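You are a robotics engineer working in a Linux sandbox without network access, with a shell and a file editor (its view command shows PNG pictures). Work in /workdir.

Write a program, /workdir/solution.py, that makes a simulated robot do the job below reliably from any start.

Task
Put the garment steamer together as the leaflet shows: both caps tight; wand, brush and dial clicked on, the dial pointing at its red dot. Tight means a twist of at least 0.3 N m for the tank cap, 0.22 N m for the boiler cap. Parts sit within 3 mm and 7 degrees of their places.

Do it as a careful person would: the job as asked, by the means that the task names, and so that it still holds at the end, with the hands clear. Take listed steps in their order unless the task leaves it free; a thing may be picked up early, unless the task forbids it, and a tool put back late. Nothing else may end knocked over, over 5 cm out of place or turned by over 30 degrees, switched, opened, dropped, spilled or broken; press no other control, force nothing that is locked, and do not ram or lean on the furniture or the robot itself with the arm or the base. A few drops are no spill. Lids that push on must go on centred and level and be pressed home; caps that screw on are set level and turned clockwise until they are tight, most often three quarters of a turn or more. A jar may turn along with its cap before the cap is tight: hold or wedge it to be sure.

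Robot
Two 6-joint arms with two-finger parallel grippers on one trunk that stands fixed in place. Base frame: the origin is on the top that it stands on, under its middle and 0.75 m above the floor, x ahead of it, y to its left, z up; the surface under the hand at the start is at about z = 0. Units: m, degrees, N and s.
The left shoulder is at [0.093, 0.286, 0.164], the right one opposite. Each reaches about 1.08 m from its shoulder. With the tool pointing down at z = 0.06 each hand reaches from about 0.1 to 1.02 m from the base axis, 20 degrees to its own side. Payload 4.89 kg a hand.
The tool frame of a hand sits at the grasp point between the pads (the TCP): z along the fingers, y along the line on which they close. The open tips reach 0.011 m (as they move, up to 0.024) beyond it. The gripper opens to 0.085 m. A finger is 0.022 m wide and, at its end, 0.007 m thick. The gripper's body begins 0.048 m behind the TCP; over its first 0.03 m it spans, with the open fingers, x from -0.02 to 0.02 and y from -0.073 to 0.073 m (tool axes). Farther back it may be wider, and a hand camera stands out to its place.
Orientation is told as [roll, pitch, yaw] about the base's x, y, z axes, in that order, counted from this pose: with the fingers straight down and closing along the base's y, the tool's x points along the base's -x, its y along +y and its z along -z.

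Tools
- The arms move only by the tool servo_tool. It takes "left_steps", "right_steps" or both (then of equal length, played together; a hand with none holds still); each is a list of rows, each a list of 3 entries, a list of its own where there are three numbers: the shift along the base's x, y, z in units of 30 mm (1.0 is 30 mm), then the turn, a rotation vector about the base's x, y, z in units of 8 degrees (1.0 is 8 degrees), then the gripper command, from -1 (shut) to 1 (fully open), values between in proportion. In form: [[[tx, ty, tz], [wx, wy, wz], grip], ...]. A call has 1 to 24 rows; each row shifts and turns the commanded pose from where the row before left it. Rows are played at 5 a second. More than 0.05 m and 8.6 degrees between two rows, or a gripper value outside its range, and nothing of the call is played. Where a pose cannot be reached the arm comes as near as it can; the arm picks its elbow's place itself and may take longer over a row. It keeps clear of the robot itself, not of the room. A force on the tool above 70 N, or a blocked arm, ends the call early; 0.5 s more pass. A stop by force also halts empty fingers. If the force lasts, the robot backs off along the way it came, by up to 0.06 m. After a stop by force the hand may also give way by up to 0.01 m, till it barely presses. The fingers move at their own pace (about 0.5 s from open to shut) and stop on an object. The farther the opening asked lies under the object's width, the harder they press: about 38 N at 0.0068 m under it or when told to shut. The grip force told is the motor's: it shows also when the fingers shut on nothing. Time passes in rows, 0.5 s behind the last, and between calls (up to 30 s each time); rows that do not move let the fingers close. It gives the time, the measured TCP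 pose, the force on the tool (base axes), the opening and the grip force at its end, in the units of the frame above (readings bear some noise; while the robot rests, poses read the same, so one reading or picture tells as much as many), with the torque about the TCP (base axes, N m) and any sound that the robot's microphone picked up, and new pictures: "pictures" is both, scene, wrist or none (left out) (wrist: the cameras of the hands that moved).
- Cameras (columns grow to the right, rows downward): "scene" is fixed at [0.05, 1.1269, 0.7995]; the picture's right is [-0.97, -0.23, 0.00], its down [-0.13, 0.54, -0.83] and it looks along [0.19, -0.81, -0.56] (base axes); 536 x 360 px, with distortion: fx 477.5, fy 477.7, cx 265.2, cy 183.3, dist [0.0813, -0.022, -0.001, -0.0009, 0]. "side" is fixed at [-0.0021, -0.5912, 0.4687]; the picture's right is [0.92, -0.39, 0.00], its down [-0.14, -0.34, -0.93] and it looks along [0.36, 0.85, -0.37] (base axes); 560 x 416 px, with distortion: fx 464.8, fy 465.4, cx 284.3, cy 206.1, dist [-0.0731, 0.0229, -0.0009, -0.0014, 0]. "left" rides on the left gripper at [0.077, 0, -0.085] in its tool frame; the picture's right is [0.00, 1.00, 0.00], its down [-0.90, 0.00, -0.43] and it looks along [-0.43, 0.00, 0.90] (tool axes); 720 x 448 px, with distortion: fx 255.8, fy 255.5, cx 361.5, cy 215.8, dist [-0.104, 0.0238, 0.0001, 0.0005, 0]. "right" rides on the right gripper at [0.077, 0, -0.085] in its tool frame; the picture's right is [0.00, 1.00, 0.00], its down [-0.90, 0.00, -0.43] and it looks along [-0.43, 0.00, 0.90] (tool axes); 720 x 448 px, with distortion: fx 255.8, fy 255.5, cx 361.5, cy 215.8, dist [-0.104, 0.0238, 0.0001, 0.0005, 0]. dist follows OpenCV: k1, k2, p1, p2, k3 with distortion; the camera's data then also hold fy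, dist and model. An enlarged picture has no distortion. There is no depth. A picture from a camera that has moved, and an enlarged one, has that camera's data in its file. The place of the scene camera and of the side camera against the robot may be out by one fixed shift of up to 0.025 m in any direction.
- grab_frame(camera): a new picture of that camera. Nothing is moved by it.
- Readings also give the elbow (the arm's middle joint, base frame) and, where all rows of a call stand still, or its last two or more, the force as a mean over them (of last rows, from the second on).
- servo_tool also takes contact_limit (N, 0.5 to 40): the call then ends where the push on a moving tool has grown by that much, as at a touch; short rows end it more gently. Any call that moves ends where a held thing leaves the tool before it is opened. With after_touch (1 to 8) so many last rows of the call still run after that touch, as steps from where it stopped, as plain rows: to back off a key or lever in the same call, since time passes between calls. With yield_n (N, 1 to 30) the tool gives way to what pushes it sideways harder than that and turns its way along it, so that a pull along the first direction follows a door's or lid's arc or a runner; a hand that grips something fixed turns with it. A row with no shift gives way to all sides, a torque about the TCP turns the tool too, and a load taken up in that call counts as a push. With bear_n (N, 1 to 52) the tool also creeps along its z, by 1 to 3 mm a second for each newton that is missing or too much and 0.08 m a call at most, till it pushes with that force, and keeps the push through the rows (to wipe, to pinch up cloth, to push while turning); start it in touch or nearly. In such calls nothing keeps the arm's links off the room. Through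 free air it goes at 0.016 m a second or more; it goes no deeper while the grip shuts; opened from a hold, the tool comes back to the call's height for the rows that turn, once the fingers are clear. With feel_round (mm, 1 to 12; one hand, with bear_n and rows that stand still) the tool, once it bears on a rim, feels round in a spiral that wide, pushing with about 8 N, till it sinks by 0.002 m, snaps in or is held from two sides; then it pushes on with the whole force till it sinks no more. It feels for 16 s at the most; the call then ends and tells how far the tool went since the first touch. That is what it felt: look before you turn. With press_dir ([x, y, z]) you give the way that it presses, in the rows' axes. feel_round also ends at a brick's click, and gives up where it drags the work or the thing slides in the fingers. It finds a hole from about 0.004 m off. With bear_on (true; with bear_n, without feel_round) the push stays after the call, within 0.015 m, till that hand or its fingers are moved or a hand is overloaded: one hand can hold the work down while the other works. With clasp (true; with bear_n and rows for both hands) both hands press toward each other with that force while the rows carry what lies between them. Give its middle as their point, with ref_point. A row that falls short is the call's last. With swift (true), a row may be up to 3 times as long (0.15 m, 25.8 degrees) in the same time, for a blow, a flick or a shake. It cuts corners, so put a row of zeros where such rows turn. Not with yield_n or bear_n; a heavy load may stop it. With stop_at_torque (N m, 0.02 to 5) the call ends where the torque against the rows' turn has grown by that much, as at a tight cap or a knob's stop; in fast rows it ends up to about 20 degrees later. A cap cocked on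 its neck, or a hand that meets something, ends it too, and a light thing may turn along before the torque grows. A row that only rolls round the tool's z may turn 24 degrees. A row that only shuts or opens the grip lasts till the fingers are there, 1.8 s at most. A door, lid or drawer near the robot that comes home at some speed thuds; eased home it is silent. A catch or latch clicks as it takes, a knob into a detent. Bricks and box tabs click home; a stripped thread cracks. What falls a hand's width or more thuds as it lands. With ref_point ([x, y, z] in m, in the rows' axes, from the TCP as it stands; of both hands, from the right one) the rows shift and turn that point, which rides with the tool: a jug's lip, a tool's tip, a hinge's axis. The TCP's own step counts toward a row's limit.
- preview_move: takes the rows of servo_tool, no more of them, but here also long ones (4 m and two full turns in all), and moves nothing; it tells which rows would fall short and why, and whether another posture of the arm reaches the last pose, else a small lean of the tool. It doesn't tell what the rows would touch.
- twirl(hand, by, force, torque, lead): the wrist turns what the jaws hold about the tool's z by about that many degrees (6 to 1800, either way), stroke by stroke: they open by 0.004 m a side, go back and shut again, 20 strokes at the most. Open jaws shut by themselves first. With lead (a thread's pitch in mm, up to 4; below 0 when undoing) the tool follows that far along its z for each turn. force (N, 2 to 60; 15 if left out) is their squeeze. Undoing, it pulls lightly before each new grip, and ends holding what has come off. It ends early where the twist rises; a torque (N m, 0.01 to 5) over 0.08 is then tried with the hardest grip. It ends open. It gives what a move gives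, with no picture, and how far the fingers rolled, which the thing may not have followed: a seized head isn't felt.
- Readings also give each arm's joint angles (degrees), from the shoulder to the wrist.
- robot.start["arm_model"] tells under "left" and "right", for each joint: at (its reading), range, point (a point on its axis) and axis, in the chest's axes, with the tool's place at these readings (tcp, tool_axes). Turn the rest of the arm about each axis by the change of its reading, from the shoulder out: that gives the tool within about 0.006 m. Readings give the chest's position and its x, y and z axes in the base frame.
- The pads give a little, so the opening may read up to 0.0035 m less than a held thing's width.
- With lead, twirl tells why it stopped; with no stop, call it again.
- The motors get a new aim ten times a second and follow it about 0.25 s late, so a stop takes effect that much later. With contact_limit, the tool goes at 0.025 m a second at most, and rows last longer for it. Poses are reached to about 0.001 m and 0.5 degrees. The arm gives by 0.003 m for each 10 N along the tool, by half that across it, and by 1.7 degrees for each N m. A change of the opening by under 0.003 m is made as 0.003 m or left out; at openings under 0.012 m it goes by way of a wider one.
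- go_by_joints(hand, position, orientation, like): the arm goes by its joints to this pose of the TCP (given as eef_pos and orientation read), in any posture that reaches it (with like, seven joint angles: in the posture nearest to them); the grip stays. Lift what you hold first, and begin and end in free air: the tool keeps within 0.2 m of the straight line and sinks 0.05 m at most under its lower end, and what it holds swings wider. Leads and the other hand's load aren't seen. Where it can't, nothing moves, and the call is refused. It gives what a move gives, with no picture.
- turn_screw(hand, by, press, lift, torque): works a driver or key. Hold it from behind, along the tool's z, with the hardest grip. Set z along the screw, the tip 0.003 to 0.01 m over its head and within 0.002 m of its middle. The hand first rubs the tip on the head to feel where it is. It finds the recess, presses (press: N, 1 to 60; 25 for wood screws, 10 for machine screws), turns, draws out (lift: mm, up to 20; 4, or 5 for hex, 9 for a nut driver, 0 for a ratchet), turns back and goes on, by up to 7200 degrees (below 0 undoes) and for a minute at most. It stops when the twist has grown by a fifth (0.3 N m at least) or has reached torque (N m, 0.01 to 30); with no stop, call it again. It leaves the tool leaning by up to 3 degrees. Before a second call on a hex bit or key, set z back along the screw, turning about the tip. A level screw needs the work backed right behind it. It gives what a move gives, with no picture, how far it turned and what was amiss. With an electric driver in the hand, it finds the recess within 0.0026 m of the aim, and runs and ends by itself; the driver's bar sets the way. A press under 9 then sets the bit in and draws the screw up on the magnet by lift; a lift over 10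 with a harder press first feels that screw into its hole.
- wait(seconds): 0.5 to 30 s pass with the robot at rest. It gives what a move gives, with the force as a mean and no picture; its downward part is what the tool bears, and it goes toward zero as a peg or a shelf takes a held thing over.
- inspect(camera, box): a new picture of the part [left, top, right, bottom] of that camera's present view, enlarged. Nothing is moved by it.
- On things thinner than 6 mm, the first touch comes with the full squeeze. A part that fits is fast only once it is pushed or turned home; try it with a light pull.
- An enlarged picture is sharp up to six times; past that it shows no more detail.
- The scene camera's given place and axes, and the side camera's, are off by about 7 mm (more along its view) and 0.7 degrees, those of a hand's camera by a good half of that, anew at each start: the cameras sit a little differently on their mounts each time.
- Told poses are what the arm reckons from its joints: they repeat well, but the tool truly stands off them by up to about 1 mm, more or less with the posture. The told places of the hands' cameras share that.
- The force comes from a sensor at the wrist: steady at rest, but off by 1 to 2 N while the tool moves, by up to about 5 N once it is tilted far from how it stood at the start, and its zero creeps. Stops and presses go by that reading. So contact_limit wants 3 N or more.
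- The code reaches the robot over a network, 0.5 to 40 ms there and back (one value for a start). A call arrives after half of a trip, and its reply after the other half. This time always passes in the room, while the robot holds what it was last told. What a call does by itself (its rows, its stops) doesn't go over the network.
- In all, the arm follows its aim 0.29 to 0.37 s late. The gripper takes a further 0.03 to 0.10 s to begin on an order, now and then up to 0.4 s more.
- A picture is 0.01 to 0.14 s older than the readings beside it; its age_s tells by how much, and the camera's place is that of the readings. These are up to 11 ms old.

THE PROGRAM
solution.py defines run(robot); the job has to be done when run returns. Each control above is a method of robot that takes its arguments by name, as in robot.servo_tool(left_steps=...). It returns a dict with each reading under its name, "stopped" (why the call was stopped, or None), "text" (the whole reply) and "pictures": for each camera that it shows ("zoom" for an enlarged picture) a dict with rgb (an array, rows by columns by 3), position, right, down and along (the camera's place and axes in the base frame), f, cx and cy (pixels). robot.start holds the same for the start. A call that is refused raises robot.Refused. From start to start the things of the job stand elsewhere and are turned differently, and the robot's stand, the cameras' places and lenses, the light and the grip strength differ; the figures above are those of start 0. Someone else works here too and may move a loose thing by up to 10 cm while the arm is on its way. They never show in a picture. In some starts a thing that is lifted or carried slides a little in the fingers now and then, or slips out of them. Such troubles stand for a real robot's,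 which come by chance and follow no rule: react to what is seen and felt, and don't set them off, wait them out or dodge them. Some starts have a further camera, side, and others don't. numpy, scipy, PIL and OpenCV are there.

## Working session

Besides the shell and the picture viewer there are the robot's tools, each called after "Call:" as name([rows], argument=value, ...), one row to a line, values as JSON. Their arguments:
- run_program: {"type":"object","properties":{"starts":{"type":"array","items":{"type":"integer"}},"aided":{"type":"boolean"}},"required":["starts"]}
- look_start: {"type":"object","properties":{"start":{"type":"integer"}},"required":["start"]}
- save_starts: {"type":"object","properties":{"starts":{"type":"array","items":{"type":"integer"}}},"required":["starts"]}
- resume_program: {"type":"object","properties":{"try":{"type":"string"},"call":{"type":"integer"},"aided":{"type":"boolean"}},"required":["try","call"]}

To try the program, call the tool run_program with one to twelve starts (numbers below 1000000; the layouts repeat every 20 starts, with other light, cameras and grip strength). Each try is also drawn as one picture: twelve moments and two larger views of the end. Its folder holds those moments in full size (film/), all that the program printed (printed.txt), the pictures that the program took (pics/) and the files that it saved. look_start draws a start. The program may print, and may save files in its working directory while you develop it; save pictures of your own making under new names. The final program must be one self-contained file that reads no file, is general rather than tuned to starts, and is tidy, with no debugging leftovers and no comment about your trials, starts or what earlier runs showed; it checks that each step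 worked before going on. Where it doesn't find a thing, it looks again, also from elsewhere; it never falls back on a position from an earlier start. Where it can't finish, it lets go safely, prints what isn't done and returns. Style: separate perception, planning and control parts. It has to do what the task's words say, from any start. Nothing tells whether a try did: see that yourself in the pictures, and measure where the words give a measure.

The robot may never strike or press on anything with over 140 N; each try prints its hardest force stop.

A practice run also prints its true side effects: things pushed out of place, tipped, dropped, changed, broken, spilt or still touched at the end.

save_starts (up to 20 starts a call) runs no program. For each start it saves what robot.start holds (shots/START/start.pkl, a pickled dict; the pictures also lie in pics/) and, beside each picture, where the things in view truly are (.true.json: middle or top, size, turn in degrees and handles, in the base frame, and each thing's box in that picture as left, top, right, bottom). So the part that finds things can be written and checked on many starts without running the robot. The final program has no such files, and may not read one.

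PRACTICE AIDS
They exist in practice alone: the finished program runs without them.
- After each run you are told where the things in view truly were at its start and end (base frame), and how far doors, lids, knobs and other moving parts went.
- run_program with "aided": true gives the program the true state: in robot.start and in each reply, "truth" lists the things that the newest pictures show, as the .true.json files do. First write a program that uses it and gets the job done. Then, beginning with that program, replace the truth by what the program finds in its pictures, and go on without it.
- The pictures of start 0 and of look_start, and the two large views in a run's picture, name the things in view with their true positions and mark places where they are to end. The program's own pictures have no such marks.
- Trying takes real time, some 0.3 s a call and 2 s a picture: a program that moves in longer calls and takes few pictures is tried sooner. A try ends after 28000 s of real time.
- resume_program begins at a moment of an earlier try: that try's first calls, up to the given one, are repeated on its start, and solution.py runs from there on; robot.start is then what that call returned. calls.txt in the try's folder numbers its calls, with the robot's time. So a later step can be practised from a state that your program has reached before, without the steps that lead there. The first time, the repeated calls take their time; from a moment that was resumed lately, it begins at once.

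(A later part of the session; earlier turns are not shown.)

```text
truly, at the end (base frame, m): steamer base middle [0.204, 0.108, 0.036], turned 16.0 degrees; limescale trap middle [0.211, 0.133, 0.06], turned -103.0 degrees; seal ring middle [0.211, 0.133, 0.054], turned -79.0 degrees; water tank middle [0.146, 0.091, 0.091], turned 17.0 degrees; filter cartridge middle [0.146, 0.091, 0.112], turned -92.0 degrees; boiler cap middle [0.211, 0.133, 0.075], turned -144.0 degrees; steam dial middle [0.255, 0.091, 0.059], turned 17.0 degrees; tank cap middle [0.146, 0.091, 0.137], turned 51.0 degrees; steam wand middle [0.269, 0.149, 0.118], turned 16.0 degrees; fabric brush middle [0.27, 0.145, 0.18], turned 16.0 degrees; tank tray middle [0.325, 0.3, 0.012], turned -90.0 degrees; front flap middle [0.579, 0.165, 0.127], turned to 0.0 degrees (shut 0.0, open 90.0); wand tray middle [0.333, -0.081, 0.011], turned -94.0 degrees; front flap middle [0.573, 0.166, 0.043], turned to 0.0 degrees (shut 0.0, open 90.0); steamer leaflet middle [0.69, 0.108, 0.3], turned -90.0 degrees
truly, parts that move: front flap turns from 0 (shut) to 90 (open) degrees: 0 at the start, 0 to 0 on the way, 0 at the end; front flap turns from 0 (shut) to 90 (open) degrees: 0 at the start, 0 to 0 on the way, 0 at the end; front flap turns from 0 (shut) to 90 (open) degrees: 0 at the start, 0 to 0 on the way, 0 at the end; front flap turns from 0 (shut) to 90 (open) degrees: 0 at the start, 0 to 0 on the way, 0 at the end; front flap turns from 0 (shut) to 90 (open) degrees: 0 at the start, 0 to 0 on the way, 0 at the end; front flap turns from 0 (shut) to 90 (open) degrees: 0 at the start, 0 to 0 on the way, 0 at the end; front flap turns from 0 (shut) to 90 (open) degrees: 0 at the start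, 0 to 0 on the way, 0 at the end; front flap turns from 0 (shut) to 90 (open) degrees: 0 at the start, 0 to 0 on the way, 0 at the end
501s #262 The steamer is put together.

start 64: the program ran to its end; ended at 462 s after 241 calls; force stops 0; side effects: none; picture: runs/021_start64/film.png
truly, at the start (base frame, m): steamer base middle [0.304, 0.106, 0.036], turned -64.0 degrees; limescale trap middle [0.245, 0.328, 0.032], turned -90.0 degrees; seal ring middle [0.225, -0.083, 0.008], turned -89.0 degrees; water tank middle [0.415, 0.3, 0.045], turned -90.0 degrees; filter cartridge middle [0.33, 0.326, 0.039], turned -90.0 degrees; boiler cap middle [0.297, -0.082, 0.022], turned -89.0 degrees; steam dial middle [0.211, 0.282, 0.012], turned -140.0 degrees; tank cap middle [0.285, 0.28, 0.02], turned -90.0 degrees; steam wand middle [0.433, -0.081, 0.072], turned -89.0 degrees; fabric brush middle [0.364, -0.081, 0.013], turned -89.0 degrees; front flap middle [0.57, 0.533, 0.295], turned to 0.0 degrees (shut 0.0, open 90.0); front flap middle [0.575, 0.523, 0.379], turned to 0.0 degrees (shut 0.0, open 90.0); front flap middle [0.572, 0.537, 0.211], turned to 0.0 degrees (shut 0.0, open 90.0); front flap middle [0.569, 0.506, 0.462], turned to 0.0 degrees (shut 0.0, open 90.0); steamer leaflet middle [0.69, 0.108, 0.3], turned -90.0 degrees; front flap middle [0.578, 0.54, 0.127], turned to 0.0 degrees (shut 0.0, open 90.0)
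truly, at the end (base frame, m): steamer base middle [0.3, 0.105, 0.036], turned -69.0 degrees; limescale trap middle [0.327, 0.101, 0.06], turned -108.0 degrees; seal ring middle [0.325, 0.1, 0.054], turned -148.0 degrees; water tank middle [0.279, 0.161, 0.091], turned -68.0 degrees; filter cartridge middle [0.279, 0.161, 0.112], turned -97.0 degrees; boiler cap middle [0.326, 0.1, 0.075], turned -76.0 degrees; steam dial middle [0.289, 0.052, 0.059], turned -68.0 degrees; tank cap middle [0.279, 0.161, 0.137], turned 105.0 degrees; steam wand middle [0.348, 0.044, 0.118], turned -69.0 degrees; fabric brush middle [0.365, -0.082, 0.013], turned -89.0 degrees; steamer leaflet middle [0.69, 0.108, 0.3], turned -90.0 degrees; front flap middle [0.579, 0.165, 0.127], turned to 0.0 degrees (shut 0.0, open 90.0); wand tray middle [0.333, -0.082, 0.011], turned -89.0 degrees; front flap middle [0.573, 0.166, 0.043], turned to 0.0 degrees (shut 0.0, open 90.0)
truly, parts that move: front flap turns from 0 (shut) to 90 (open) degrees: 0 at the start, 0 to 0 on the way, 0 at the end; front flap turns from 0 (shut) to 90 (open) degrees: 0 at the start, 0 to 0 on the way, 0 at the end; front flap turns from 0 (shut) to 90 (open) degrees: 0 at the start, 0 to 0 on the way, 0 at the end; front flap turns from 0 (shut) to 90 (open) degrees: 0 at the start, 0 to 0 on the way, 0 at the end; front flap turns from 0 (shut) to 90 (open) degrees: 0 at the start, 0 to 0 on the way, 0 at the end; mailer box lid turns from 0 (shut) to 112 (open) degrees: -0 at the start, -0 to -0 on the way, -0 at the end; front flap turns from 0 (shut) to 90 (open) degrees: 0 at the start, 0 to 0 on the way, 0 at the end; front flap turns from 0 (shut) to 90 (open) degrees: 0 at the start, 0 to 0 on the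 way, 0 at the end
450s #234 brush: the brush cannot be reached
454s #236 brush: the brush cannot be reached
457s #238 brush: the brush cannot be reached
461s #240 Stopped: gave up on the brush
462s #241 Not done: brush

start 65: the program ran to its end; ended at 489 s after 259 calls; force stops 0; side effects: none; picture: runs/021_start65/film.png
truly, at the start (base frame, m): steamer base middle [0.242, 0.126, 0.036], turned -179.0 degrees; limescale trap middle [0.245, 0.328, 0.032], turned -90.0 degrees; seal ring middle [0.227, -0.088, 0.008], turned -93.0 degrees; water tank middle [0.415, 0.3, 0.045], turned -90.0 degrees; filter cartridge middle [0.33, 0.326, 0.039], turned -90.0 degrees; boiler cap middle [0.298, -0.075, 0.022], turned -93.0 degrees; steam dial middle [0.211, 0.282, 0.012], turned -140.0 degrees; tank cap middle [0.285, 0.28, 0.02], turned -90.0 degrees; steam wand middle [0.434, -0.097, 0.072], turned -93.0 degrees; fabric brush middle [0.366, -0.094, 0.013], turned -93.0 degrees; front flap middle [0.57, 0.533, 0.295], turned to 0.0 degrees (shut 0.0, open 90.0); front flap middle [0.572, 0.537, 0.211], turned to 0.0 degrees (shut 0.0, open 90.0); front flap middle [0.575, 0.523, 0.379], turned to 0.0 degrees (shut 0.0, open 90.0); front flap middle [0.578, 0.54, 0.127], turned to 0.0 degrees (shut 0.0, open 90.0); front flap middle [0.569, 0.506, 0.462], turned to 0.0 degrees (shut 0.0, open 90.0); steamer leaflet middle [0.698, 0.104, 0.3], turned -90.0 degrees
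truly, at the end (base frame, m): steamer base middle [0.242, 0.127, 0.036], turned 177.0 degrees; limescale trap middle [0.228, 0.106, 0.06], turned -103.0 degrees; seal ring middle [0.227, 0.106, 0.054], turned -85.0 degrees; water tank middle [0.302, 0.124, 0.091], turned 178.0 degrees; filter cartridge middle [0.303, 0.125, 0.112], turned -94.0 degrees; boiler cap middle [0.227, 0.106, 0.075], turned -34.0 degrees; steam dial middle [0.198, 0.159, 0.059], turned 178.0 degrees; tank cap middle [0.302, 0.124, 0.137], turned 134.0 degrees; steam wand middle [0.167, 0.109, 0.118], turned 177.0 degrees; fabric brush middle [0.167, 0.113, 0.18], turned 177.0 degrees; tank tray middle [0.325, 0.3, 0.012], turned -90.0 degrees; wand tray middle [0.335, -0.092, 0.011], turned -93.0 degrees; front flap middle [0.588, 0.161, 0.127], turned to 0.0 degrees (shut 0.0, open 90.0)
truly, parts that move: front flap turns from 0 (shut) to 90 (open) degrees: 0 at the start, 0 to 0 on the way, 0 at the end; front flap turns from 0 (shut) to 90 (open) degrees: 0 at the start, 0 to 0 on the way, 0 at the end; front flap turns from 0 (shut) to 90 (open) degrees: 0 at the start, 0 to 0 on the way, 0 at the end; front flap turns from 0 (shut) to 90 (open) degrees: 0 at the start, 0 to 0 on the way, 0 at the end; front flap turns from 0 (shut) to 90 (open) degrees: 0 at the start, 0 to 0 on the way, 0 at the end; front flap turns from 0 (shut) to 90 (open) degrees: 0 at the start, 0 to 0 on the way, 0 at the end; front flap turns from 0 (shut) to 90 (open) degrees: 0 at the start, 0 to 0 on the way, 0 at the end; front flap turns from 0 (shut) to 90 (open) degrees: 0 at the start, 0 to 0 on the way, 0 at the end
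489s #259 The steamer is put together.

start 66: the program ran to its end; ended at 458 s after 239 calls; force stops 0; side effects: none; picture: runs/021_start66/film.png
truly, at the start (base frame, m): steamer base middle [0.306, 0.101, 0.036], turned -57.0 degrees; limescale trap middle [0.245, 0.328, 0.032], turned -90.0 degrees; seal ring middle [0.217, -0.1, 0.008], turned -90.0 degrees; water tank middle [0.415, 0.3, 0.045], turned -90.0 degrees; filter cartridge middle [0.33, 0.326, 0.039], turned -90.0 degrees; boiler cap middle [0.289, -0.1, 0.022], turned -90.0 degrees; steam dial middle [0.211, 0.282, 0.012], turned -140.0 degrees; tank cap middle [0.285, 0.28, 0.02], turned -90.0 degrees; steam wand middle [0.425, -0.1, 0.072], turned -90.0 degrees; fabric brush middle [0.357, -0.1, 0.013], turned -90.0 degrees; steamer leaflet middle [0.69, 0.108, 0.3], turned -90.0 degrees; front flap middle [0.57, 0.533, 0.295], turned to 0.0 degrees (shut 0.0, open 90.0); front flap middle [0.572, 0.537, 0.211], turned to 0.0 degrees (shut 0.0, open 90.0); front flap middle [0.575, 0.523, 0.379], turned to 0.0 degrees (shut 0.0, open 90.0); dust flap middle [0.73, -0.003, 0.132], turned to 0.0 degrees (shut 0.0, open 60.0); front flap middle [0.579, 0.165, 0.127], turned to 0.0 degrees (shut 0.0, open 90.0)
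truly, at the end (base frame, m): steamer base middle [0.305, 0.099, 0.036], turned -60.0 degrees; limescale trap middle [0.331, 0.098, 0.06], turned -110.0 degrees; seal ring middle [0.331, 0.097, 0.054], turned -110.0 degrees; water tank middle [0.275, 0.151, 0.091], turned -59.0 degrees; filter cartridge middle [0.275, 0.15, 0.112], turned -99.0 degrees; boiler cap middle [0.331, 0.097, 0.075], turned -69.0 degrees; steam dial middle [0.302, 0.045, 0.059], turned -59.0 degrees; tank cap middle [0.275, 0.151, 0.137], turned 86.0 degrees; steam wand middle [0.361, 0.045, 0.118], turned -60.0 degrees; fabric brush middle [0.357, -0.1, 0.013], turned -90.0 degrees; steamer leaflet middle [0.69, 0.108, 0.3], turned -90.0 degrees; front flap middle [0.579, 0.165, 0.127], turned to 0.0 degrees (shut 0.0, open 90.0); wand tray middle [0.325, -0.1, 0.011], turned -90.0 degrees; front flap middle [0.573, 0.166, 0.043], turned to 0.0 degrees (shut 0.0, open 90.0); mailer box lid middle [0.728, 0.164, 0.166], turned to -0.0 degrees (shut 0.0, open 112.0)
truly, parts that move: front flap turns from 0 (shut) to 90 (open) degrees: 0 at the start, 0 to 0 on the way, 0 at the end; front flap turns from 0 (shut) to 90 (open) degrees: 0 at the start, 0 to 0 on the way, 0 at the end; front flap turns from 0 (shut) to 90 (open) degrees: 0 at the start, 0 to 0 on the way, 0 at the end; dust flap turns from 0 (shut) to 60 (open) degrees: 0 at the start, 0 to 0 on the way, 0 at the end; front flap turns from 0 (shut) to 90 (open) degrees: 0 at the start, 0 to 0 on the way, 0 at the end; front flap turns from 0 (shut) to 90 (open) degrees: 0 at the start, 0 to 0 on the way, 0 at the end; front flap turns from 0 (shut) to 90 (open) degrees: 0 at the start, 0 to 0 on the way, 0 at the end; front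 flap turns from 0 (shut) to 90 (open) degrees: 0 at the start, 0 to 0 on the way, 0 at the end
446s #232 brush: the brush cannot be reached
450s #234 brush: the brush cannot be reached
454s #236 brush: the brush cannot be reached
457s #238 Stopped: gave up on the brush
458s #239 Not done: brush

start 67: the program ran to its end; ended at 466 s after 255 calls; force stops 0; side effects: none; picture: runs/021_start67/film.png
truly, at the start (base frame, m): steamer base middle [0.223, 0.058, 0.036], turned -177.0 degrees; limescale trap middle [0.245, 0.278, 0.032], turned -90.0 degrees; seal ring middle [0.223, -0.127, 0.008], turned -91.0 degrees; water tank middle [0.415, 0.25, 0.045], turned -90.0 degrees; filter cartridge middle [0.33, 0.276, 0.039], turned -90.0 degrees; boiler cap middle [0.295, -0.127, 0.022], turned -91.0 degrees; steam dial middle [0.211, 0.232, 0.012], turned -140.0 degrees; tank cap middle [0.285, 0.23, 0.02], turned -90.0 degrees; steam wand middle [0.431, -0.129, 0.072], turned -91.0 degrees; fabric brush middle [0.363, -0.128, 0.013], turned -91.0 degrees; front flap middle [0.575, 0.473, 0.379], turned to 0.0 degrees (shut 0.0, open 90.0); front flap middle [0.569, 0.456, 0.462], turned to 0.0 degrees (shut 0.0, open 90.0); front flap middle [0.57, 0.483, 0.295], turned to 0.0 degrees (shut 0.0, open 90.0); front flap middle [0.572, 0.487, 0.211], turned to 0.0 degrees (shut 0.0, open 90.0); steamer leaflet middle [0.69, 0.058, 0.3], turned -90.0 degrees; front flap middle [0.579, 0.115, 0.127], turned to 0.0 degrees (shut 0.0, open 90.0)
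truly, at the end (base frame, m): steamer base middle [0.222, 0.057, 0.036], turned -179.0 degrees; limescale trap middle [0.209, 0.035, 0.06], turned -99.0 degrees; seal ring middle [0.209, 0.034, 0.054], turned -70.0 degrees; water tank middle [0.282, 0.058, 0.091], turned -178.0 degrees; filter cartridge middle [0.282, 0.059, 0.112], turned -98.0 degrees; boiler cap middle [0.209, 0.034, 0.075], turned -67.0 degrees; steam dial middle [0.177, 0.086, 0.059], turned -179.0 degrees; tank cap middle [0.282, 0.058, 0.137], turned 126.0 degrees; steam wand middle [0.149, 0.033, 0.118], turned -178.0 degrees; fabric brush middle [0.148, 0.038, 0.18], turned -179.0 degrees; wand tray middle [0.331, -0.128, 0.011], turned -91.0 degrees; tank tray middle [0.325, 0.25, 0.012], turned -90.0 degrees
truly, parts that move: front flap turns from 0 (shut) to 90 (open) degrees: 0 at the start, 0 to 0 on the way, 0 at the end; front flap turns from 0 (shut) to 90 (open) degrees: 0 at the start, 0 to 0 on the way, 0 at the end; front flap turns from 0 (shut) to 90 (open) degrees: 0 at the start, 0 to 0 on the way, 0 at the end; front flap turns from 0 (shut) to 90 (open) degrees: 0 at the start, 0 to 0 on the way, 0 at the end; front flap turns from 0 (shut) to 90 (open) degrees: 0 at the start, 0 to 0 on the way, 0 at the end; front flap turns from 0 (shut) to 90 (open) degrees: 0 at the start, 0 to 0 on the way, 0 at the end; front flap turns from 0 (shut) to 90 (open) degrees: 0 at the start, 0 to 0 on the way, 0 at the end; mailer box lid turns from 0 (shut) to 112 (open) degrees: -0 at the start, -0 to -0 on the way, -0 at the end
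466s #255 The steamer is put together.

start 68: the program ran to its end; ended at 530 s after 287 calls; force stops 0; side effects: none; picture: runs/021_start68/film.png
truly, at the start (base frame, m): steamer base middle [0.316, 0.089, 0.036], turned 47.0 degrees; limescale trap middle [0.245, 0.328, 0.032], turned -90.0 degrees; seal ring middle [0.22, -0.104, 0.008], turned -68.0 degrees; water tank middle [0.415, 0.3, 0.045], turned -90.0 degrees; filter cartridge middle [0.33, 0.326, 0.039], turned -90.0 degrees; boiler cap middle [0.293, -0.09, 0.022], turned -90.0 degrees; steam dial middle [0.211, 0.282, 0.012], turned -140.0 degrees; tank cap middle [0.285, 0.28, 0.02], turned -90.0 degrees; steam wand middle [0.429, -0.092, 0.072], turned -90.0 degrees; fabric brush middle [0.36, -0.091, 0.013], turned -90.0 degrees; front flap middle [0.57, 0.533, 0.295], turned to 0.0 degrees (shut 0.0, open 90.0); front flap middle [0.575, 0.523, 0.379], turned to 0.0 degrees (shut 0.0, open 90.0); front flap middle [0.572, 0.537, 0.211], turned to 0.0 degrees (shut 0.0, open 90.0); front flap middle [0.569, 0.506, 0.462], turned to 0.0 degrees (shut 0.0, open 90.0); steamer leaflet middle [0.69, 0.108, 0.3], turned -90.0 degrees; front flap middle [0.578, 0.54, 0.127], turned to 0.0 degrees (shut 0.0, open 90.0)
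truly, at the end (base frame, m): steamer base middle [0.316, 0.089, 0.036], turned 45.0 degrees; limescale trap middle [0.31, 0.114, 0.06], turned -105.0 degrees; seal ring middle [0.311, 0.114, 0.054], turned -76.0 degrees; water tank middle [0.274, 0.046, 0.091], turned 46.0 degrees; filter cartridge middle [0.275, 0.045, 0.112], turned -104.0 degrees; boiler cap middle [0.311, 0.114, 0.075], turned 145.0 degrees; steam dial middle [0.369, 0.099, 0.059], turned 44.0 degrees; tank cap middle [0.274, 0.046, 0.137], turned -49.0 degrees; steam wand middle [0.353, 0.157, 0.118], turned 45.0 degrees; fabric brush middle [0.356, 0.154, 0.18], turned 45.0 degrees; front flap middle [0.579, 0.165, 0.127], turned to 0.0 degrees (shut 0.0, open 90.0); tank tray middle [0.325, 0.3, 0.012], turned -90.0 degrees; front flap middle [0.573, 0.166, 0.043], turned to 0.0 degrees (shut 0.0, open 90.0); steamer leaflet middle [0.69, 0.108, 0.3], turned -90.0 degrees; wand tray middle [0.329, -0.091, 0.011], turned -91.0 degrees; mailer box lid middle [0.728, 0.164, 0.166], turned to -0.0 degrees (shut 0.0, open 112.0)
truly, parts that move: front flap turns from 0 (shut) to 90 (open) degrees: 0 at the start, 0 to 0 on the way, 0 at the end; front flap turns from 0 (shut) to 90 (open) degrees: 0 at the start, 0 to 0 on the way, 0 at the end; front flap turns from 0 (shut) to 90 (open) degrees: 0 at the start, 0 to 0 on the way, 0 at the end; front flap turns from 0 (shut) to 90 (open) degrees: 0 at the start, 0 to 0 on the way, 0 at the end; front flap turns from 0 (shut) to 90 (open) degrees: 0 at the start, 0 to 0 on the way, 0 at the end; front flap turns from 0 (shut) to 90 (open) degrees: 0 at the start, 0 to 0 on the way, 0 at the end; front flap turns from 0 (shut) to 90 (open)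 degrees: 0 at the start, 0 to 0 on the way, 0 at the end; front flap turns from 0 (shut) to 90 (open) degrees: 0 at the start, 0 to 0 on the way, 0 at the end
112s #66 seal ring: it is not seen in the fingers
530s #287 The steamer is put together.

start 69: the program ran to its end; ended at 179 s after 126 calls; force stops 0; side effects: none; picture: runs/021_start69/film.png
truly, at the start (base frame, m): steamer base middle [0.309, 0.113, 0.036], turned 19.0 degrees; limescale trap middle [0.245, 0.328, 0.032], turned -90.0 degrees; seal ring middle [0.224, -0.091, 0.008], turned -91.0 degrees; water tank middle [0.415, 0.3, 0.045], turned -90.0 degrees; filter cartridge middle [0.33, 0.326, 0.039], turned -90.0 degrees; boiler cap middle [0.301, -0.109, 0.022], turned 5.0 degrees; steam dial middle [0.211, 0.282, 0.012], turned -140.0 degrees; tank cap middle [0.285, 0.28, 0.02], turned -90.0 degrees; steam wand middle [0.432, -0.095, 0.072], turned -91.0 degrees; fabric brush middle [0.364, -0.094, 0.013], turned -91.0 degrees; front flap middle [0.57, 0.533, 0.295], turned to 0.0 degrees (shut 0.0, open 90.0); front flap middle [0.572, 0.537, 0.211], turned to 0.0 degrees (shut 0.0, open 90.0); front flap middle [0.575, 0.523, 0.379], turned to 0.0 degrees (shut 0.0, open 90.0); steamer leaflet middle [0.69, 0.108, 0.3], turned -90.0 degrees; front flap middle [0.569, 0.506, 0.462], turned to 0.0 degrees (shut 0.0, open 90.0); front flap middle [0.578, 0.54, 0.127], turned to 0.0 degrees (shut 0.0, open 90.0)
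truly, at the end (base frame, m): steamer base middle [0.309, 0.113, 0.036], turned 19.0 degrees; limescale trap middle [0.316, 0.138, 0.06], turned -101.0 degrees; seal ring middle [0.223, -0.092, 0.008], turned -90.0 degrees; water tank middle [0.415, 0.3, 0.045], turned -90.0 degrees; filter cartridge middle [0.33, 0.326, 0.039], turned -90.0 degrees; boiler cap middle [0.301, -0.108, 0.022], turned 5.0 degrees; steam dial middle [0.211, 0.282, 0.012], turned -140.0 degrees; tank cap middle [0.285, 0.28, 0.02], turned -90.0 degrees; steam wand middle [0.432, -0.095, 0.072], turned -91.0 degrees; fabric brush middle [0.364, -0.094, 0.013], turned -91.0 degrees; front flap middle [0.579, 0.165, 0.127], turned to 0.0 degrees (shut 0.0, open 90.0); front flap middle [0.573, 0.166, 0.043], turned to 0.0 degrees (shut 0.0, open 90.0); tank tray middle [0.325, 0.3, 0.012], turned -90.0 degrees; steamer leaflet middle [0.69, 0.108, 0.3], turned -90.0 degrees; wand tray middle [0.332, -0.093, 0.011], turned -91.0 degrees; mailer box lid middle [0.728, 0.164, 0.166], turned to -0.0 degrees (shut 0.0, open 112.0)
truly, parts that move: front flap turns from 0 (shut) to 90 (open) degrees: 0 at the start, 0 to 0 on the way, 0 at the end; front flap turns from 0 (shut) to 90 (open) degrees: 0 at the start, 0 to 0 on the way, 0 at the end; front flap turns from 0 (shut) to 90 (open) degrees: 0 at the start, 0 to 0 on the way, 0 at the end; front flap turns from 0 (shut) to 90 (open) degrees: 0 at the start, 0 to 0 on the way, 0 at the end; front flap turns from 0 (shut) to 90 (open) degrees: 0 at the start, 0 to 0 on the way, 0 at the end; front flap turns from 0 (shut) to 90 (open) degrees: 0 at the start, 0 to 0 on the way, 0 at the end; front flap turns from 0 (shut) to 90 (open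) degrees: 0 at the start, 0 to 0 on the way, 0 at the end; front flap turns from 0 (shut) to 90 (open) degrees: 0 at the start, 0 to 0 on the way, 0 at the end
103s #65 seal ring: it is not seen in the fingers
140s #94 seal ring: it is not seen in the fingers
175s #123 seal ring: it is not seen in the fingers
178s #125 Stopped: gave up on the seal ring
179s #126 Not done: seal ring, boiler cap, dial, water tank, filter, tank cap, wand, brush

start 70: the program ran to its end; ended at 217 s after 140 calls; force stops 0; side effects: none; picture: runs/021_start70/film.png
truly, at the start (base frame, m): steamer base middle [0.317, 0.093, 0.036], turned -100.0 degrees; limescale trap middle [0.245, 0.328, 0.032], turned -90.0 degrees; seal ring middle [0.217, -0.1, 0.008], turned -90.0 degrees; water tank middle [0.415, 0.3, 0.045], turned -90.0 degrees; filter cartridge middle [0.33, 0.326, 0.039], turned -90.0 degrees; boiler cap middle [0.289, -0.1, 0.022], turned -90.0 degrees; steam dial middle [0.211, 0.282, 0.012], turned -140.0 degrees; tank cap middle [0.285, 0.28, 0.02], turned -90.0 degrees; steam wand middle [0.425, -0.1, 0.072], turned -90.0 degrees; fabric brush middle [0.357, -0.1, 0.013], turned -90.0 degrees; front flap middle [0.575, 0.523, 0.379], turned to 0.0 degrees (shut 0.0, open 90.0); front flap middle [0.57, 0.533, 0.295], turned to 0.0 degrees (shut 0.0, open 90.0); front flap middle [0.569, 0.506, 0.462], turned to 0.0 degrees (shut 0.0, open 90.0); steamer leaflet middle [0.69, 0.108, 0.3], turned -90.0 degrees; front flap middle [0.572, 0.537, 0.211], turned to 0.0 degrees (shut 0.0, open 90.0); dust flap middle [0.73, -0.003, 0.132], turned to 0.0 degrees (shut 0.0, open 60.0)
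truly, at the end (base frame, m): steamer base middle [0.317, 0.093, 0.036], turned -100.0 degrees; limescale trap middle [0.337, 0.075, 0.06], turned -110.0 degrees; seal ring middle [0.339, 0.073, 0.07], turned -41.0 degrees; water tank middle [0.415, 0.3, 0.045], turned -90.0 degrees; filter cartridge middle [0.33, 0.326, 0.039], turned -90.0 degrees; boiler cap middle [0.289, -0.1, 0.022], turned -90.0 degrees; steam dial middle [0.211, 0.282, 0.012], turned -140.0 degrees; tank cap middle [0.285, 0.28, 0.02], turned -90.0 degrees; steam wand middle [0.425, -0.1, 0.072], turned -90.0 degrees; fabric brush middle [0.357, -0.1, 0.013], turned -90.0 degrees; front flap middle [0.569, 0.506, 0.462], turned to 0.0 degrees (shut 0.0, open 90.0); front flap middle [0.579, 0.165, 0.127], turned to 0.0 degrees (shut 0.0, open 90.0); front flap middle [0.575, 0.523, 0.379], turned to 0.0 degrees (shut 0.0, open 90.0); front flap middle [0.57, 0.533, 0.295], turned to 0.0 degrees (shut 0.0, open 90.0); front flap middle [0.569, 0.498, 0.546], turned to 0.0 degrees (shut 0.0, open 90.0); steamer leaflet middle [0.69, 0.108, 0.3], turned -90.0 degrees
truly, parts that move: front flap turns from 0 (shut) to 90 (open) degrees: 0 at the start, 0 to 0 on the way, 0 at the end; front flap turns from 0 (shut) to 90 (open) degrees: 0 at the start, 0 to 0 on the way, 0 at the end; front flap turns from 0 (shut) to 90 (open) degrees: 0 at the start, 0 to 0 on the way, 0 at the end; front flap turns from 0 (shut) to 90 (open) degrees: 0 at the start, 0 to 0 on the way, 0 at the end; dust flap turns from 0 (shut) to 60 (open) degrees: 0 at the start, 0 to 0 on the way, 0 at the end; front flap turns from 0 (shut) to 90 (open) degrees: 0 at the start, 0 to 0 on the way, 0 at the end; front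 flap turns from 0 (shut) to 90 (open) degrees: 0 at the start, 0 to 0 on the way, 0 at the end; front flap turns from 0 (shut) to 90 (open) degrees: 0 at the start, 0 to 0 on the way, 0 at the end
104s #66 seal ring: it is not seen in the fingers
165s #109 seal ring: it is not seen in the fingers
205s #137 seal ring: the seal ring is nowhere to be seen
216s #139 Stopped: gave up on the seal ring
217s #140 Not done: seal ring, boiler cap, dial, water tank, filter, tank cap, wand, brush

start 71: the program ran to its end; ended at 402 s after 218 calls; force stops 0; side effects: none; picture: runs/021_start71/film.png
truly, at the start (base frame, m): steamer base middle [0.206, 0.009, 0.036], turned 173.0 degrees; limescale trap middle [0.245, 0.228, 0.032], turned -90.0 degrees; seal ring middle [0.224, -0.187, 0.008], turned -90.0 degrees; water tank middle [0.415, 0.2, 0.045], turned -90.0 degrees; filter cartridge middle [0.33, 0.226, 0.039], turned -90.0 degrees; boiler cap middle [0.296, -0.188, 0.022], turned -90.0 degrees; steam dial middle [0.211, 0.182, 0.012], turned -140.0 degrees; tank cap middle [0.285, 0.18, 0.02], turned -90.0 degrees; steam wand middle [0.432, -0.188, 0.072], turned -90.0 degrees; fabric brush middle [0.364, -0.188, 0.013], turned -90.0 degrees; front flap middle [0.575, 0.423, 0.379], turned to 0.0 degrees (shut 0.0, open 90.0); front flap middle [0.57, 0.433, 0.295], turned to 0.0 degrees (shut 0.0, open 90.0); front flap middle [0.569, 0.406, 0.462], turned to 0.0 degrees (shut 0.0, open 90.0); dust flap middle [0.721, 0.266, 0.3], turned to 0.0 degrees (shut 0.0, open 60.0); steamer leaflet middle [0.69, 0.008, 0.3], turned -90.0 degrees; front flap middle [0.572, 0.437, 0.211], turned to 0.0 degrees (shut 0.0, open 90.0)
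truly, at the end (base frame, m): steamer base middle [0.208, 0.003, 0.036], turned 161.0 degrees; limescale trap middle [0.188, -0.014, 0.06], turned -108.0 degrees; seal ring middle [0.187, -0.013, 0.054], turned -29.0 degrees; water tank middle [0.415, 0.2, 0.045], turned -90.0 degrees; filter cartridge middle [0.33, 0.226, 0.039], turned -90.0 degrees; boiler cap middle [0.188, -0.014, 0.075], turned 85.0 degrees; steam dial middle [0.175, 0.045, 0.06], turned 164.0 degrees; tank cap middle [0.285, 0.18, 0.02], turned -90.0 degrees; steam wand middle [0.432, -0.188, 0.072], turned -90.0 degrees; fabric brush middle [0.364, -0.188, 0.013], turned -90.0 degrees; front flap middle [0.575, 0.423, 0.379], turned to 0.0 degrees (shut 0.0, open 90.0); front flap middle [0.569, 0.406, 0.462], turned to 0.0 degrees (shut 0.0, open 90.0); front flap middle [0.57, 0.433, 0.295], turned to 0.0 degrees (shut 0.0, open 90.0); front flap middle [0.569, 0.398, 0.546], turned to 0.0 degrees (shut 0.0, open 90.0); front flap middle [0.572, 0.437, 0.211], turned to 0.0 degrees (shut 0.0, open 90.0); dust flap middle [0.721, 0.266, 0.3], turned to 0.0 degrees (shut 0.0, open 60.0)
truly, parts that move: front flap turns from 0 (shut) to 90 (open) degrees: 0 at the start, 0 to 0 on the way, 0 at the end; front flap turns from 0 (shut) to 90 (open) degrees: 0 at the start, 0 to 0 on the way, 0 at the end; front flap turns from 0 (shut) to 90 (open) degrees: 0 at the start, 0 to 0 on the way, 0 at the end; dust flap turns from 0 (shut) to 60 (open) degrees: 0 at the start, 0 to 0 on the way, 0 at the end; front flap turns from 0 (shut) to 90 (open) degrees: 0 at the start, 0 to 0 on the way, 0 at the end; front flap turns from 0 (shut) to 90 (open) degrees: 0 at the start, 0 to 0 on the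 way, 0 at the end; front flap turns from 0 (shut) to 90 (open) degrees: 0 at the start, 0 to 0 on the way, 0 at the end; front flap turns from 0 (shut) to 90 (open) degrees: 0 at the start, 0 to 0 on the way, 0 at the end
94s #60 seal ring: it has moved
306s #159 dial: it is not seen in the fingers
344s #187 dial: the dial is nowhere to be seen
390s #215 dial: the dial is nowhere to be seen
401s #217 Stopped: gave up on the dial
402s #218 Not done: dial, water tank, filter, tank cap, wand, brush
```

```bash
cd /workdir; for s in 68 69 70 71; do echo == $s; grep -E " load |>>>" runs/021_start$s/log.txt | cut -c1-260 | head -14; done
```

```text
== 68
  76.7 #41 load limescale trap True foot moved [0.0, 0.0, 0.0] rot [0.0, -0.0, 0.0] [(0.68, [-0.0, 0.2, -0.0], -0.0), (0.77, [-1.7, 0.3, 0.4], -1.6)] (235.8 91.1 88.0 yaw -12.7 tilt 0.1) o4 TRUE [0.235, 0.091, 0.115] yaw -103.0 tilt 1 z [0.088, 0.143]
  79.6 #44 load limescale trap True foot moved [0.0, 0.0, 0.0] rot [0.0, -0.0, 0.0] [(0.67, [-0.2, 0.2, 0.0], 0.0), (0.75, [-1.6, 0.3, -0.4], -1.7)] (309.6 113.7 82.3 yaw -13.1 tilt 0.2) o6 TRUE [0.309, 0.114, 0.11] yaw -103.0 tilt 1 z [0.082, 0.137]
  87.7 #50 >>> limescale trap: fitted
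 111.7 #66 load seal ring False foot moved [0.0, 0.0, 0.0] rot [0.0, -0.0, -0.0] [(0.0, [0.1, -0.0, 0.0], -0.0), (0.0, [0.1, -0.0, 1.6], 0.6)] (386.6 123.4 107.9 yaw 37.2 tilt 0.4) o12 TRUE [0.219, -0.106, 0.008] yaw -79.0 tilt 0 z [0.004, 0.012]
 111.7 #66 >>> seal ring: it is not seen in the fingers
 149.5 #96 load seal ring True foot moved [0.0, 0.0, 0.0] rot [0.0, -0.0, -0.0] [(0.63, [-0.2, -0.7, -0.0], -0.0), (0.65, [-0.9, -0.7, 0.7], -0.5)] (380.8 142.9 107.5 yaw 6.9 tilt 0.1) o16 TRUE [0.381, 0.143, 0.112] yaw -74.0 tilt 0 z [0.108, 0.116]
 152.5 #99 load seal ring True foot moved [0.0, 0.0, 0.0] rot [0.0, -0.0, -0.0] [(0.66, [-0.1, -0.6, -0.0], 0.0), (0.68, [-0.7, -0.6, 0.7], -0.4)] (309.6 114.0 97.4 yaw 6.9 tilt 0.1) o18 TRUE [0.31, 0.114, 0.102] yaw -74.0 tilt 0 z [0.098, 0.106]
 161.1 #105 >>> seal ring: fitted
 183.6 #119 load boiler cap True foot moved [0.0, 0.0, 0.0] rot [-0.0, -0.0, -0.0] [(0.75, [0.1, 0.3, -0.0], -0.0), (0.76, [0.1, 0.4, 0.0], -0.1)] (247.6 68.0 94.8 yaw -112.9 tilt 0.2) o24 TRUE [0.248, 0.068, 0.113] yaw 156.0 tilt 0 z [0.095, 0.13]
 187.4 #123 load boiler cap True foot moved [0.0, 0.0, 0.0] rot [-0.0, -0.0, -0.0] [(0.72, [0.1, 0.4, -0.0], 0.0), (0.74, [0.2, 0.5, -0.1], -0.1)] (309.4 114.5 96.6 yaw -113.0 tilt 0.2) o26 TRUE [0.31, 0.115, 0.115] yaw 156.0 tilt 0 z [0.097, 0.132]
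 276.0 #131 >>> boiler cap: fitted
 296.5 #146 load dial True foot moved [-1.5, -0.4, 0.4] rot [-0.0, 0.1, -1.2] [(0.7, [-0.9, -0.3, 0.0], 0.0), (0.8, [-1.5, -0.4, 0.4], 0.1)] (437.1 61.8 75.3 yaw 47.9 tilt 0.4) o32 TRUE [0.436, 0.063, 0.084] yaw 47.0 tilt 0 z [0.076, 0.092]
 299.3 #149 load dial True foot moved [0.0, 0.0, 0.0] rot [-0.0, 0.0, -0.0] [(0.73, [0.2, 0.2, 0.0], -0.0), (0.71, [-0.3, 0.3, 0.7], -0.1)] (367.7 100.0 70.3 yaw 46.6 tilt 0.3) o34 TRUE [0.367, 0.101, 0.079] yaw 46.0 tilt 0 z [0.071, 0.087]
 307.5 #156 >>> dial: fitted
== 69
  75.1 #41 load limescale trap True foot moved [0.0, 0.0, 0.0] rot [0.0, 0.0, 0.0] [(0.72, [0.0, 0.4, 0.0], 0.0), (0.76, [-1.5, 0.4, -0.2], -1.9)] (243.0 113.6 87.5 yaw -11.1 tilt 0.2) o4 TRUE [0.243, 0.114, 0.114] yaw -101.0 tilt 1 z [0.087, 0.142]
  77.7 #44 load limescale trap True foot moved [0.0, 0.0, 0.0] rot [0.0, 0.0, 0.0] [(0.72, [0.0, 0.3, 0.0], 0.0), (0.77, [-1.5, 0.3, -0.0], -1.8)] (315.7 137.8 82.5 yaw -11.1 tilt 0.2) o6 TRUE [0.316, 0.138, 0.109] yaw -101.0 tilt 1 z [0.082, 0.137]
  85.7 #50 >>> limescale trap: fitted
 102.8 #65 load seal ring False foot moved [0.0, 0.0, 0.0] rot [0.0, 0.0, -0.0] [(0.0, [0.1, 0.2, -0.0], -0.0), (0.0, [0.8, 0.2, -0.7], -0.5)] (238.4 146.9 107.7 yaw 9.0 tilt 0.1) o12 TRUE [0.223, -0.093, 0.008] yaw -90.0 tilt 0 z [0.004, 0.012]
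 102.8 #65 >>> seal ring: it is not seen in the fingers
 140.0 #94 load seal ring False foot moved [0.0, 0.0, 0.0] rot [0.0, 0.0, -0.0] [(0.0, [0.0, -0.0, 0.0], -0.0), (0.0, [-0.6, -0.1, -1.4], -0.6)] (385.0 169.2 107.6 yaw 8.6 tilt 0.4) o16 TRUE [0.223, -0.092, 0.008] yaw -90.0 tilt 0 z [0.004, 0.012]
 140.0 #94 >>> seal ring: it is not seen in the fingers
 174.7 #123 load seal ring False foot moved [0.0, 0.0, 0.0] rot [0.0, -0.0, 0.0] [(0.0, [0.1, 0.0, 0.0], -0.0), (0.0, [-0.3, -0.0, -1.0], -0.4)] (386.1 169.4 107.6 yaw 8.5 tilt 0.2) o20 TRUE [0.223, -0.092, 0.008] yaw -90.0 tilt 0 z [0.004, 0.012]
 174.7 #123 >>> seal ring: it is not seen in the fingers
 178.3 #125 >>> Stopped: gave up on the seal ring
 179.3 #126 >>> Not done: seal ring, boiler cap, dial, water tank, filter, tank cap, wand, brush
== 70
  73.8 #41 load limescale trap True foot moved [0.0, 0.0, 0.0] rot [-0.0, -0.0, -0.0] [(0.63, [0.4, 0.1, 0.0], 0.0), (0.69, [-1.0, 0.2, 0.3], -1.6)] (260.7 60.4 77.4 yaw -19.4 tilt 0.1) o4 TRUE [0.261, 0.061, 0.105] yaw -109.0 tilt 1 z [0.077, 0.132]
  77.4 #45 load limescale trap True foot moved [-0.7, 0.3, -0.0] rot [-0.0, -1.6, -0.0] [(0.57, [0.3, 0.1, 0.0], 0.0), (0.68, [-0.7, 0.3, -0.0], -1.6)] (336.0 74.9 82.4 yaw -19.8 tilt 1.4) o6 TRUE [0.337, 0.076, 0.109] yaw -110.0 tilt 1 z [0.081, 0.137]
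  85.5 #51 >>> limescale trap: fitted
 103.6 #66 load seal ring False foot moved [0.0, 0.0, 0.0] rot [0.0, 0.0, -0.0] [(0.0, [0.1, 0.0, 0.0], 0.0), (0.0, [0.3, 0.0, 0.8], 0.4)] (303.5 143.6 107.3 yaw -79.6 tilt 0.1) o12 TRUE [0.217, -0.101, 0.008] yaw -90.0 tilt 0 z [0.004, 0.012]
 103.6 #66 >>> seal ring: it is not seen in the fingers
 142.1 #96 load seal ring True foot moved [-0.3, -0.8, 5.2] rot [-0.0, -0.9, -0.0] [(0.22, [0.0, -0.1, 0.0], 0.0), (0.64, [-0.3, -0.6, 5.2], -0.9)] (396.2 123.8 102.2 yaw 40.3 tilt 0.8) o16 TRUE [0.395, 0.124, 0.108] yaw -50.0 tilt 1 z [0.103, 0.112]
 145.0 #99 load seal ring True foot moved [0.0, 0.0, 0.0] rot [-0.0, 0.0, 0.0] [(0.68, [-0.2, -0.1, -0.0], -0.0), (0.69, [-0.3, -0.1, 0.0], -0.2)] (336.6 74.3 97.3 yaw 40.2 tilt 0.3) o18 TRUE [0.335, 0.074, 0.103] yaw -50.0 tilt 1 z [0.099, 0.107]
 164.8 #109 load seal ring False foot moved [0.0, 0.0, 0.0] rot [-0.0, 0.0, 0.0] [(0.08, [-0.0, 0.3, -0.0], 0.0), (0.17, [-0.2, -0.1, 14.1], -0.5)] (335.8 74.9 97.5 yaw 40.4 tilt 0.2) o20 TRUE [0.339, 0.073, 0.07] yaw -41.0 tilt 37 z [0.054, 0.086]
 164.8 #109 >>> seal ring: it is not seen in the fingers
 204.9 #137 >>> seal ring: the seal ring is nowhere to be seen
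 216.3 #139 >>> Stopped: gave up on the seal ring
 217.3 #140 >>> Not done: seal ring, boiler cap, dial, water tank, filter, tank cap, wand, brush
== 71
  74.8 #42 load limescale trap True foot moved [0.0, 0.0, 0.0] rot [0.0, -0.0, 0.0] [(0.7, [-0.3, -0.1, 0.0], -0.0), (0.77, [-1.3, -0.1, -0.6], -1.5)] (117.7 -41.6 67.7 yaw -7.1 tilt 0.0) o4 TRUE [0.118, -0.041, 0.095] yaw -97.0 tilt 1 z [0.067, 0.123]
  78.3 #46 load limescale trap True foot moved [0.0, 0.0, 0.0] rot [0.0, -0.0, 0.0] [(0.71, [-0.1, -0.2, 0.0], -0.0), (0.76, [-1.4, -0.2, 0.4], -1.2)] (188.8 -11.6 82.1 yaw -7.1 tilt 0.0) o6 TRUE [0.189, -0.011, 0.11] yaw -97.0 tilt 1 z [0.082, 0.137]
  86.3 #52 >>> limescale trap: fitted
  93.9 #60 >>> seal ring: it has moved
 136.5 #90 load seal ring True foot moved [0.0, 0.0, 0.0] rot [0.0, -0.0, 0.0] [(0.71, [0.4, -0.5, 0.0], -0.0), (0.75, [-0.2, -0.6, 0.9], -0.9)] (241.1 -67.7 107.2 yaw 72.8 tilt 0.4) o15 TRUE [0.241, -0.068, 0.112] yaw -17.0 tilt 0 z [0.108, 0.116]
 139.4 #93 load seal ring True foot moved [0.0, 0.0, 0.0] rot [0.0, -0.0, 0.0] [(0.65, [0.4, -0.5, -0.0], -0.0), (0.73, [0.1, -0.6, 1.0], -0.4)] (188.6 -12.1 97.1 yaw 72.8 tilt 0.1) o17 TRUE [0.188, -0.012, 0.102] yaw -17.0 tilt 0 z [0.098, 0.106]
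 147.5 #99 >>> seal ring: fitted
 166.9 #113 load boiler cap True foot moved [-1.8, -0.2, -0.8] rot [0.0, -3.1, -0.0] [(0.4, [-0.0, -0.0, 0.0], 0.0), (0.71, [-1.8, -0.2, -0.8], -3.1)] (116.1 -41.4 96.2 yaw -157.1 tilt 3.3) o23 TRUE [0.117, -0.041, 0.113] yaw 106.0 tilt 0 z [0.096, 0.131]
 170.6 #117 load boiler cap True foot moved [0.0, 0.0, 0.0] rot [-0.0, -0.0, -0.0] [(0.73, [0.3, -0.0, 0.0], -0.0), (0.74, [0.3, -0.1, 0.4], 0.4)] (188.2 -11.1 97.2 yaw -157.1 tilt 0.3) o25 TRUE [0.188, -0.011, 0.114] yaw 106.0 tilt 3 z [0.095, 0.133]
 259.8 #125 >>> boiler cap: fitted
 277.7 #139 load dial True foot moved [0.0, 0.0, 0.0] rot [-0.0, -0.0, 0.0] [(0.42, [-0.3, -0.4, -0.0], 0.0), (0.44, [-0.8, -0.4, 0.6], -0.2)] (225.6 -4.2 115.6 yaw 172.8 tilt 0.3) o31 TRUE [0.226, -0.004, 0.124] yaw 174.0 tilt 0 z [0.116, 0.132]
 302.8 #156 load dial True foot moved [-1.1, -0.2, 2.6] rot [-0.0, -0.3, -1.4] [(0.46, [0.3, 0.0, 0.0], 0.0), (0.58, [-1.1, -0.2, 2.6], -0.3)] (225.7 -14.2 113.0 yaw 162.2 tilt 0.7) o34 TRUE [0.226, -0.014, 0.122] yaw 166.0 tilt 0 z [0.114, 0.13]
 305.7 #159 load dial False foot moved [0.0, 0.0, 0.0] rot [0.0, -0.0, 0.0] [(0.24, [0.1, -0.5, 0.0], -0.0), (0.24, [-0.2, -0.6, 0.4], -0.1)] (174.2 45.5 70.4 yaw 161.2 tilt 0.0) o36 TRUE [0.174, 0.046, 0.079] yaw 165.0 tilt 0 z [0.071, 0.087]
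 305.7 #159 >>> dial: it is not seen in the fingers
```

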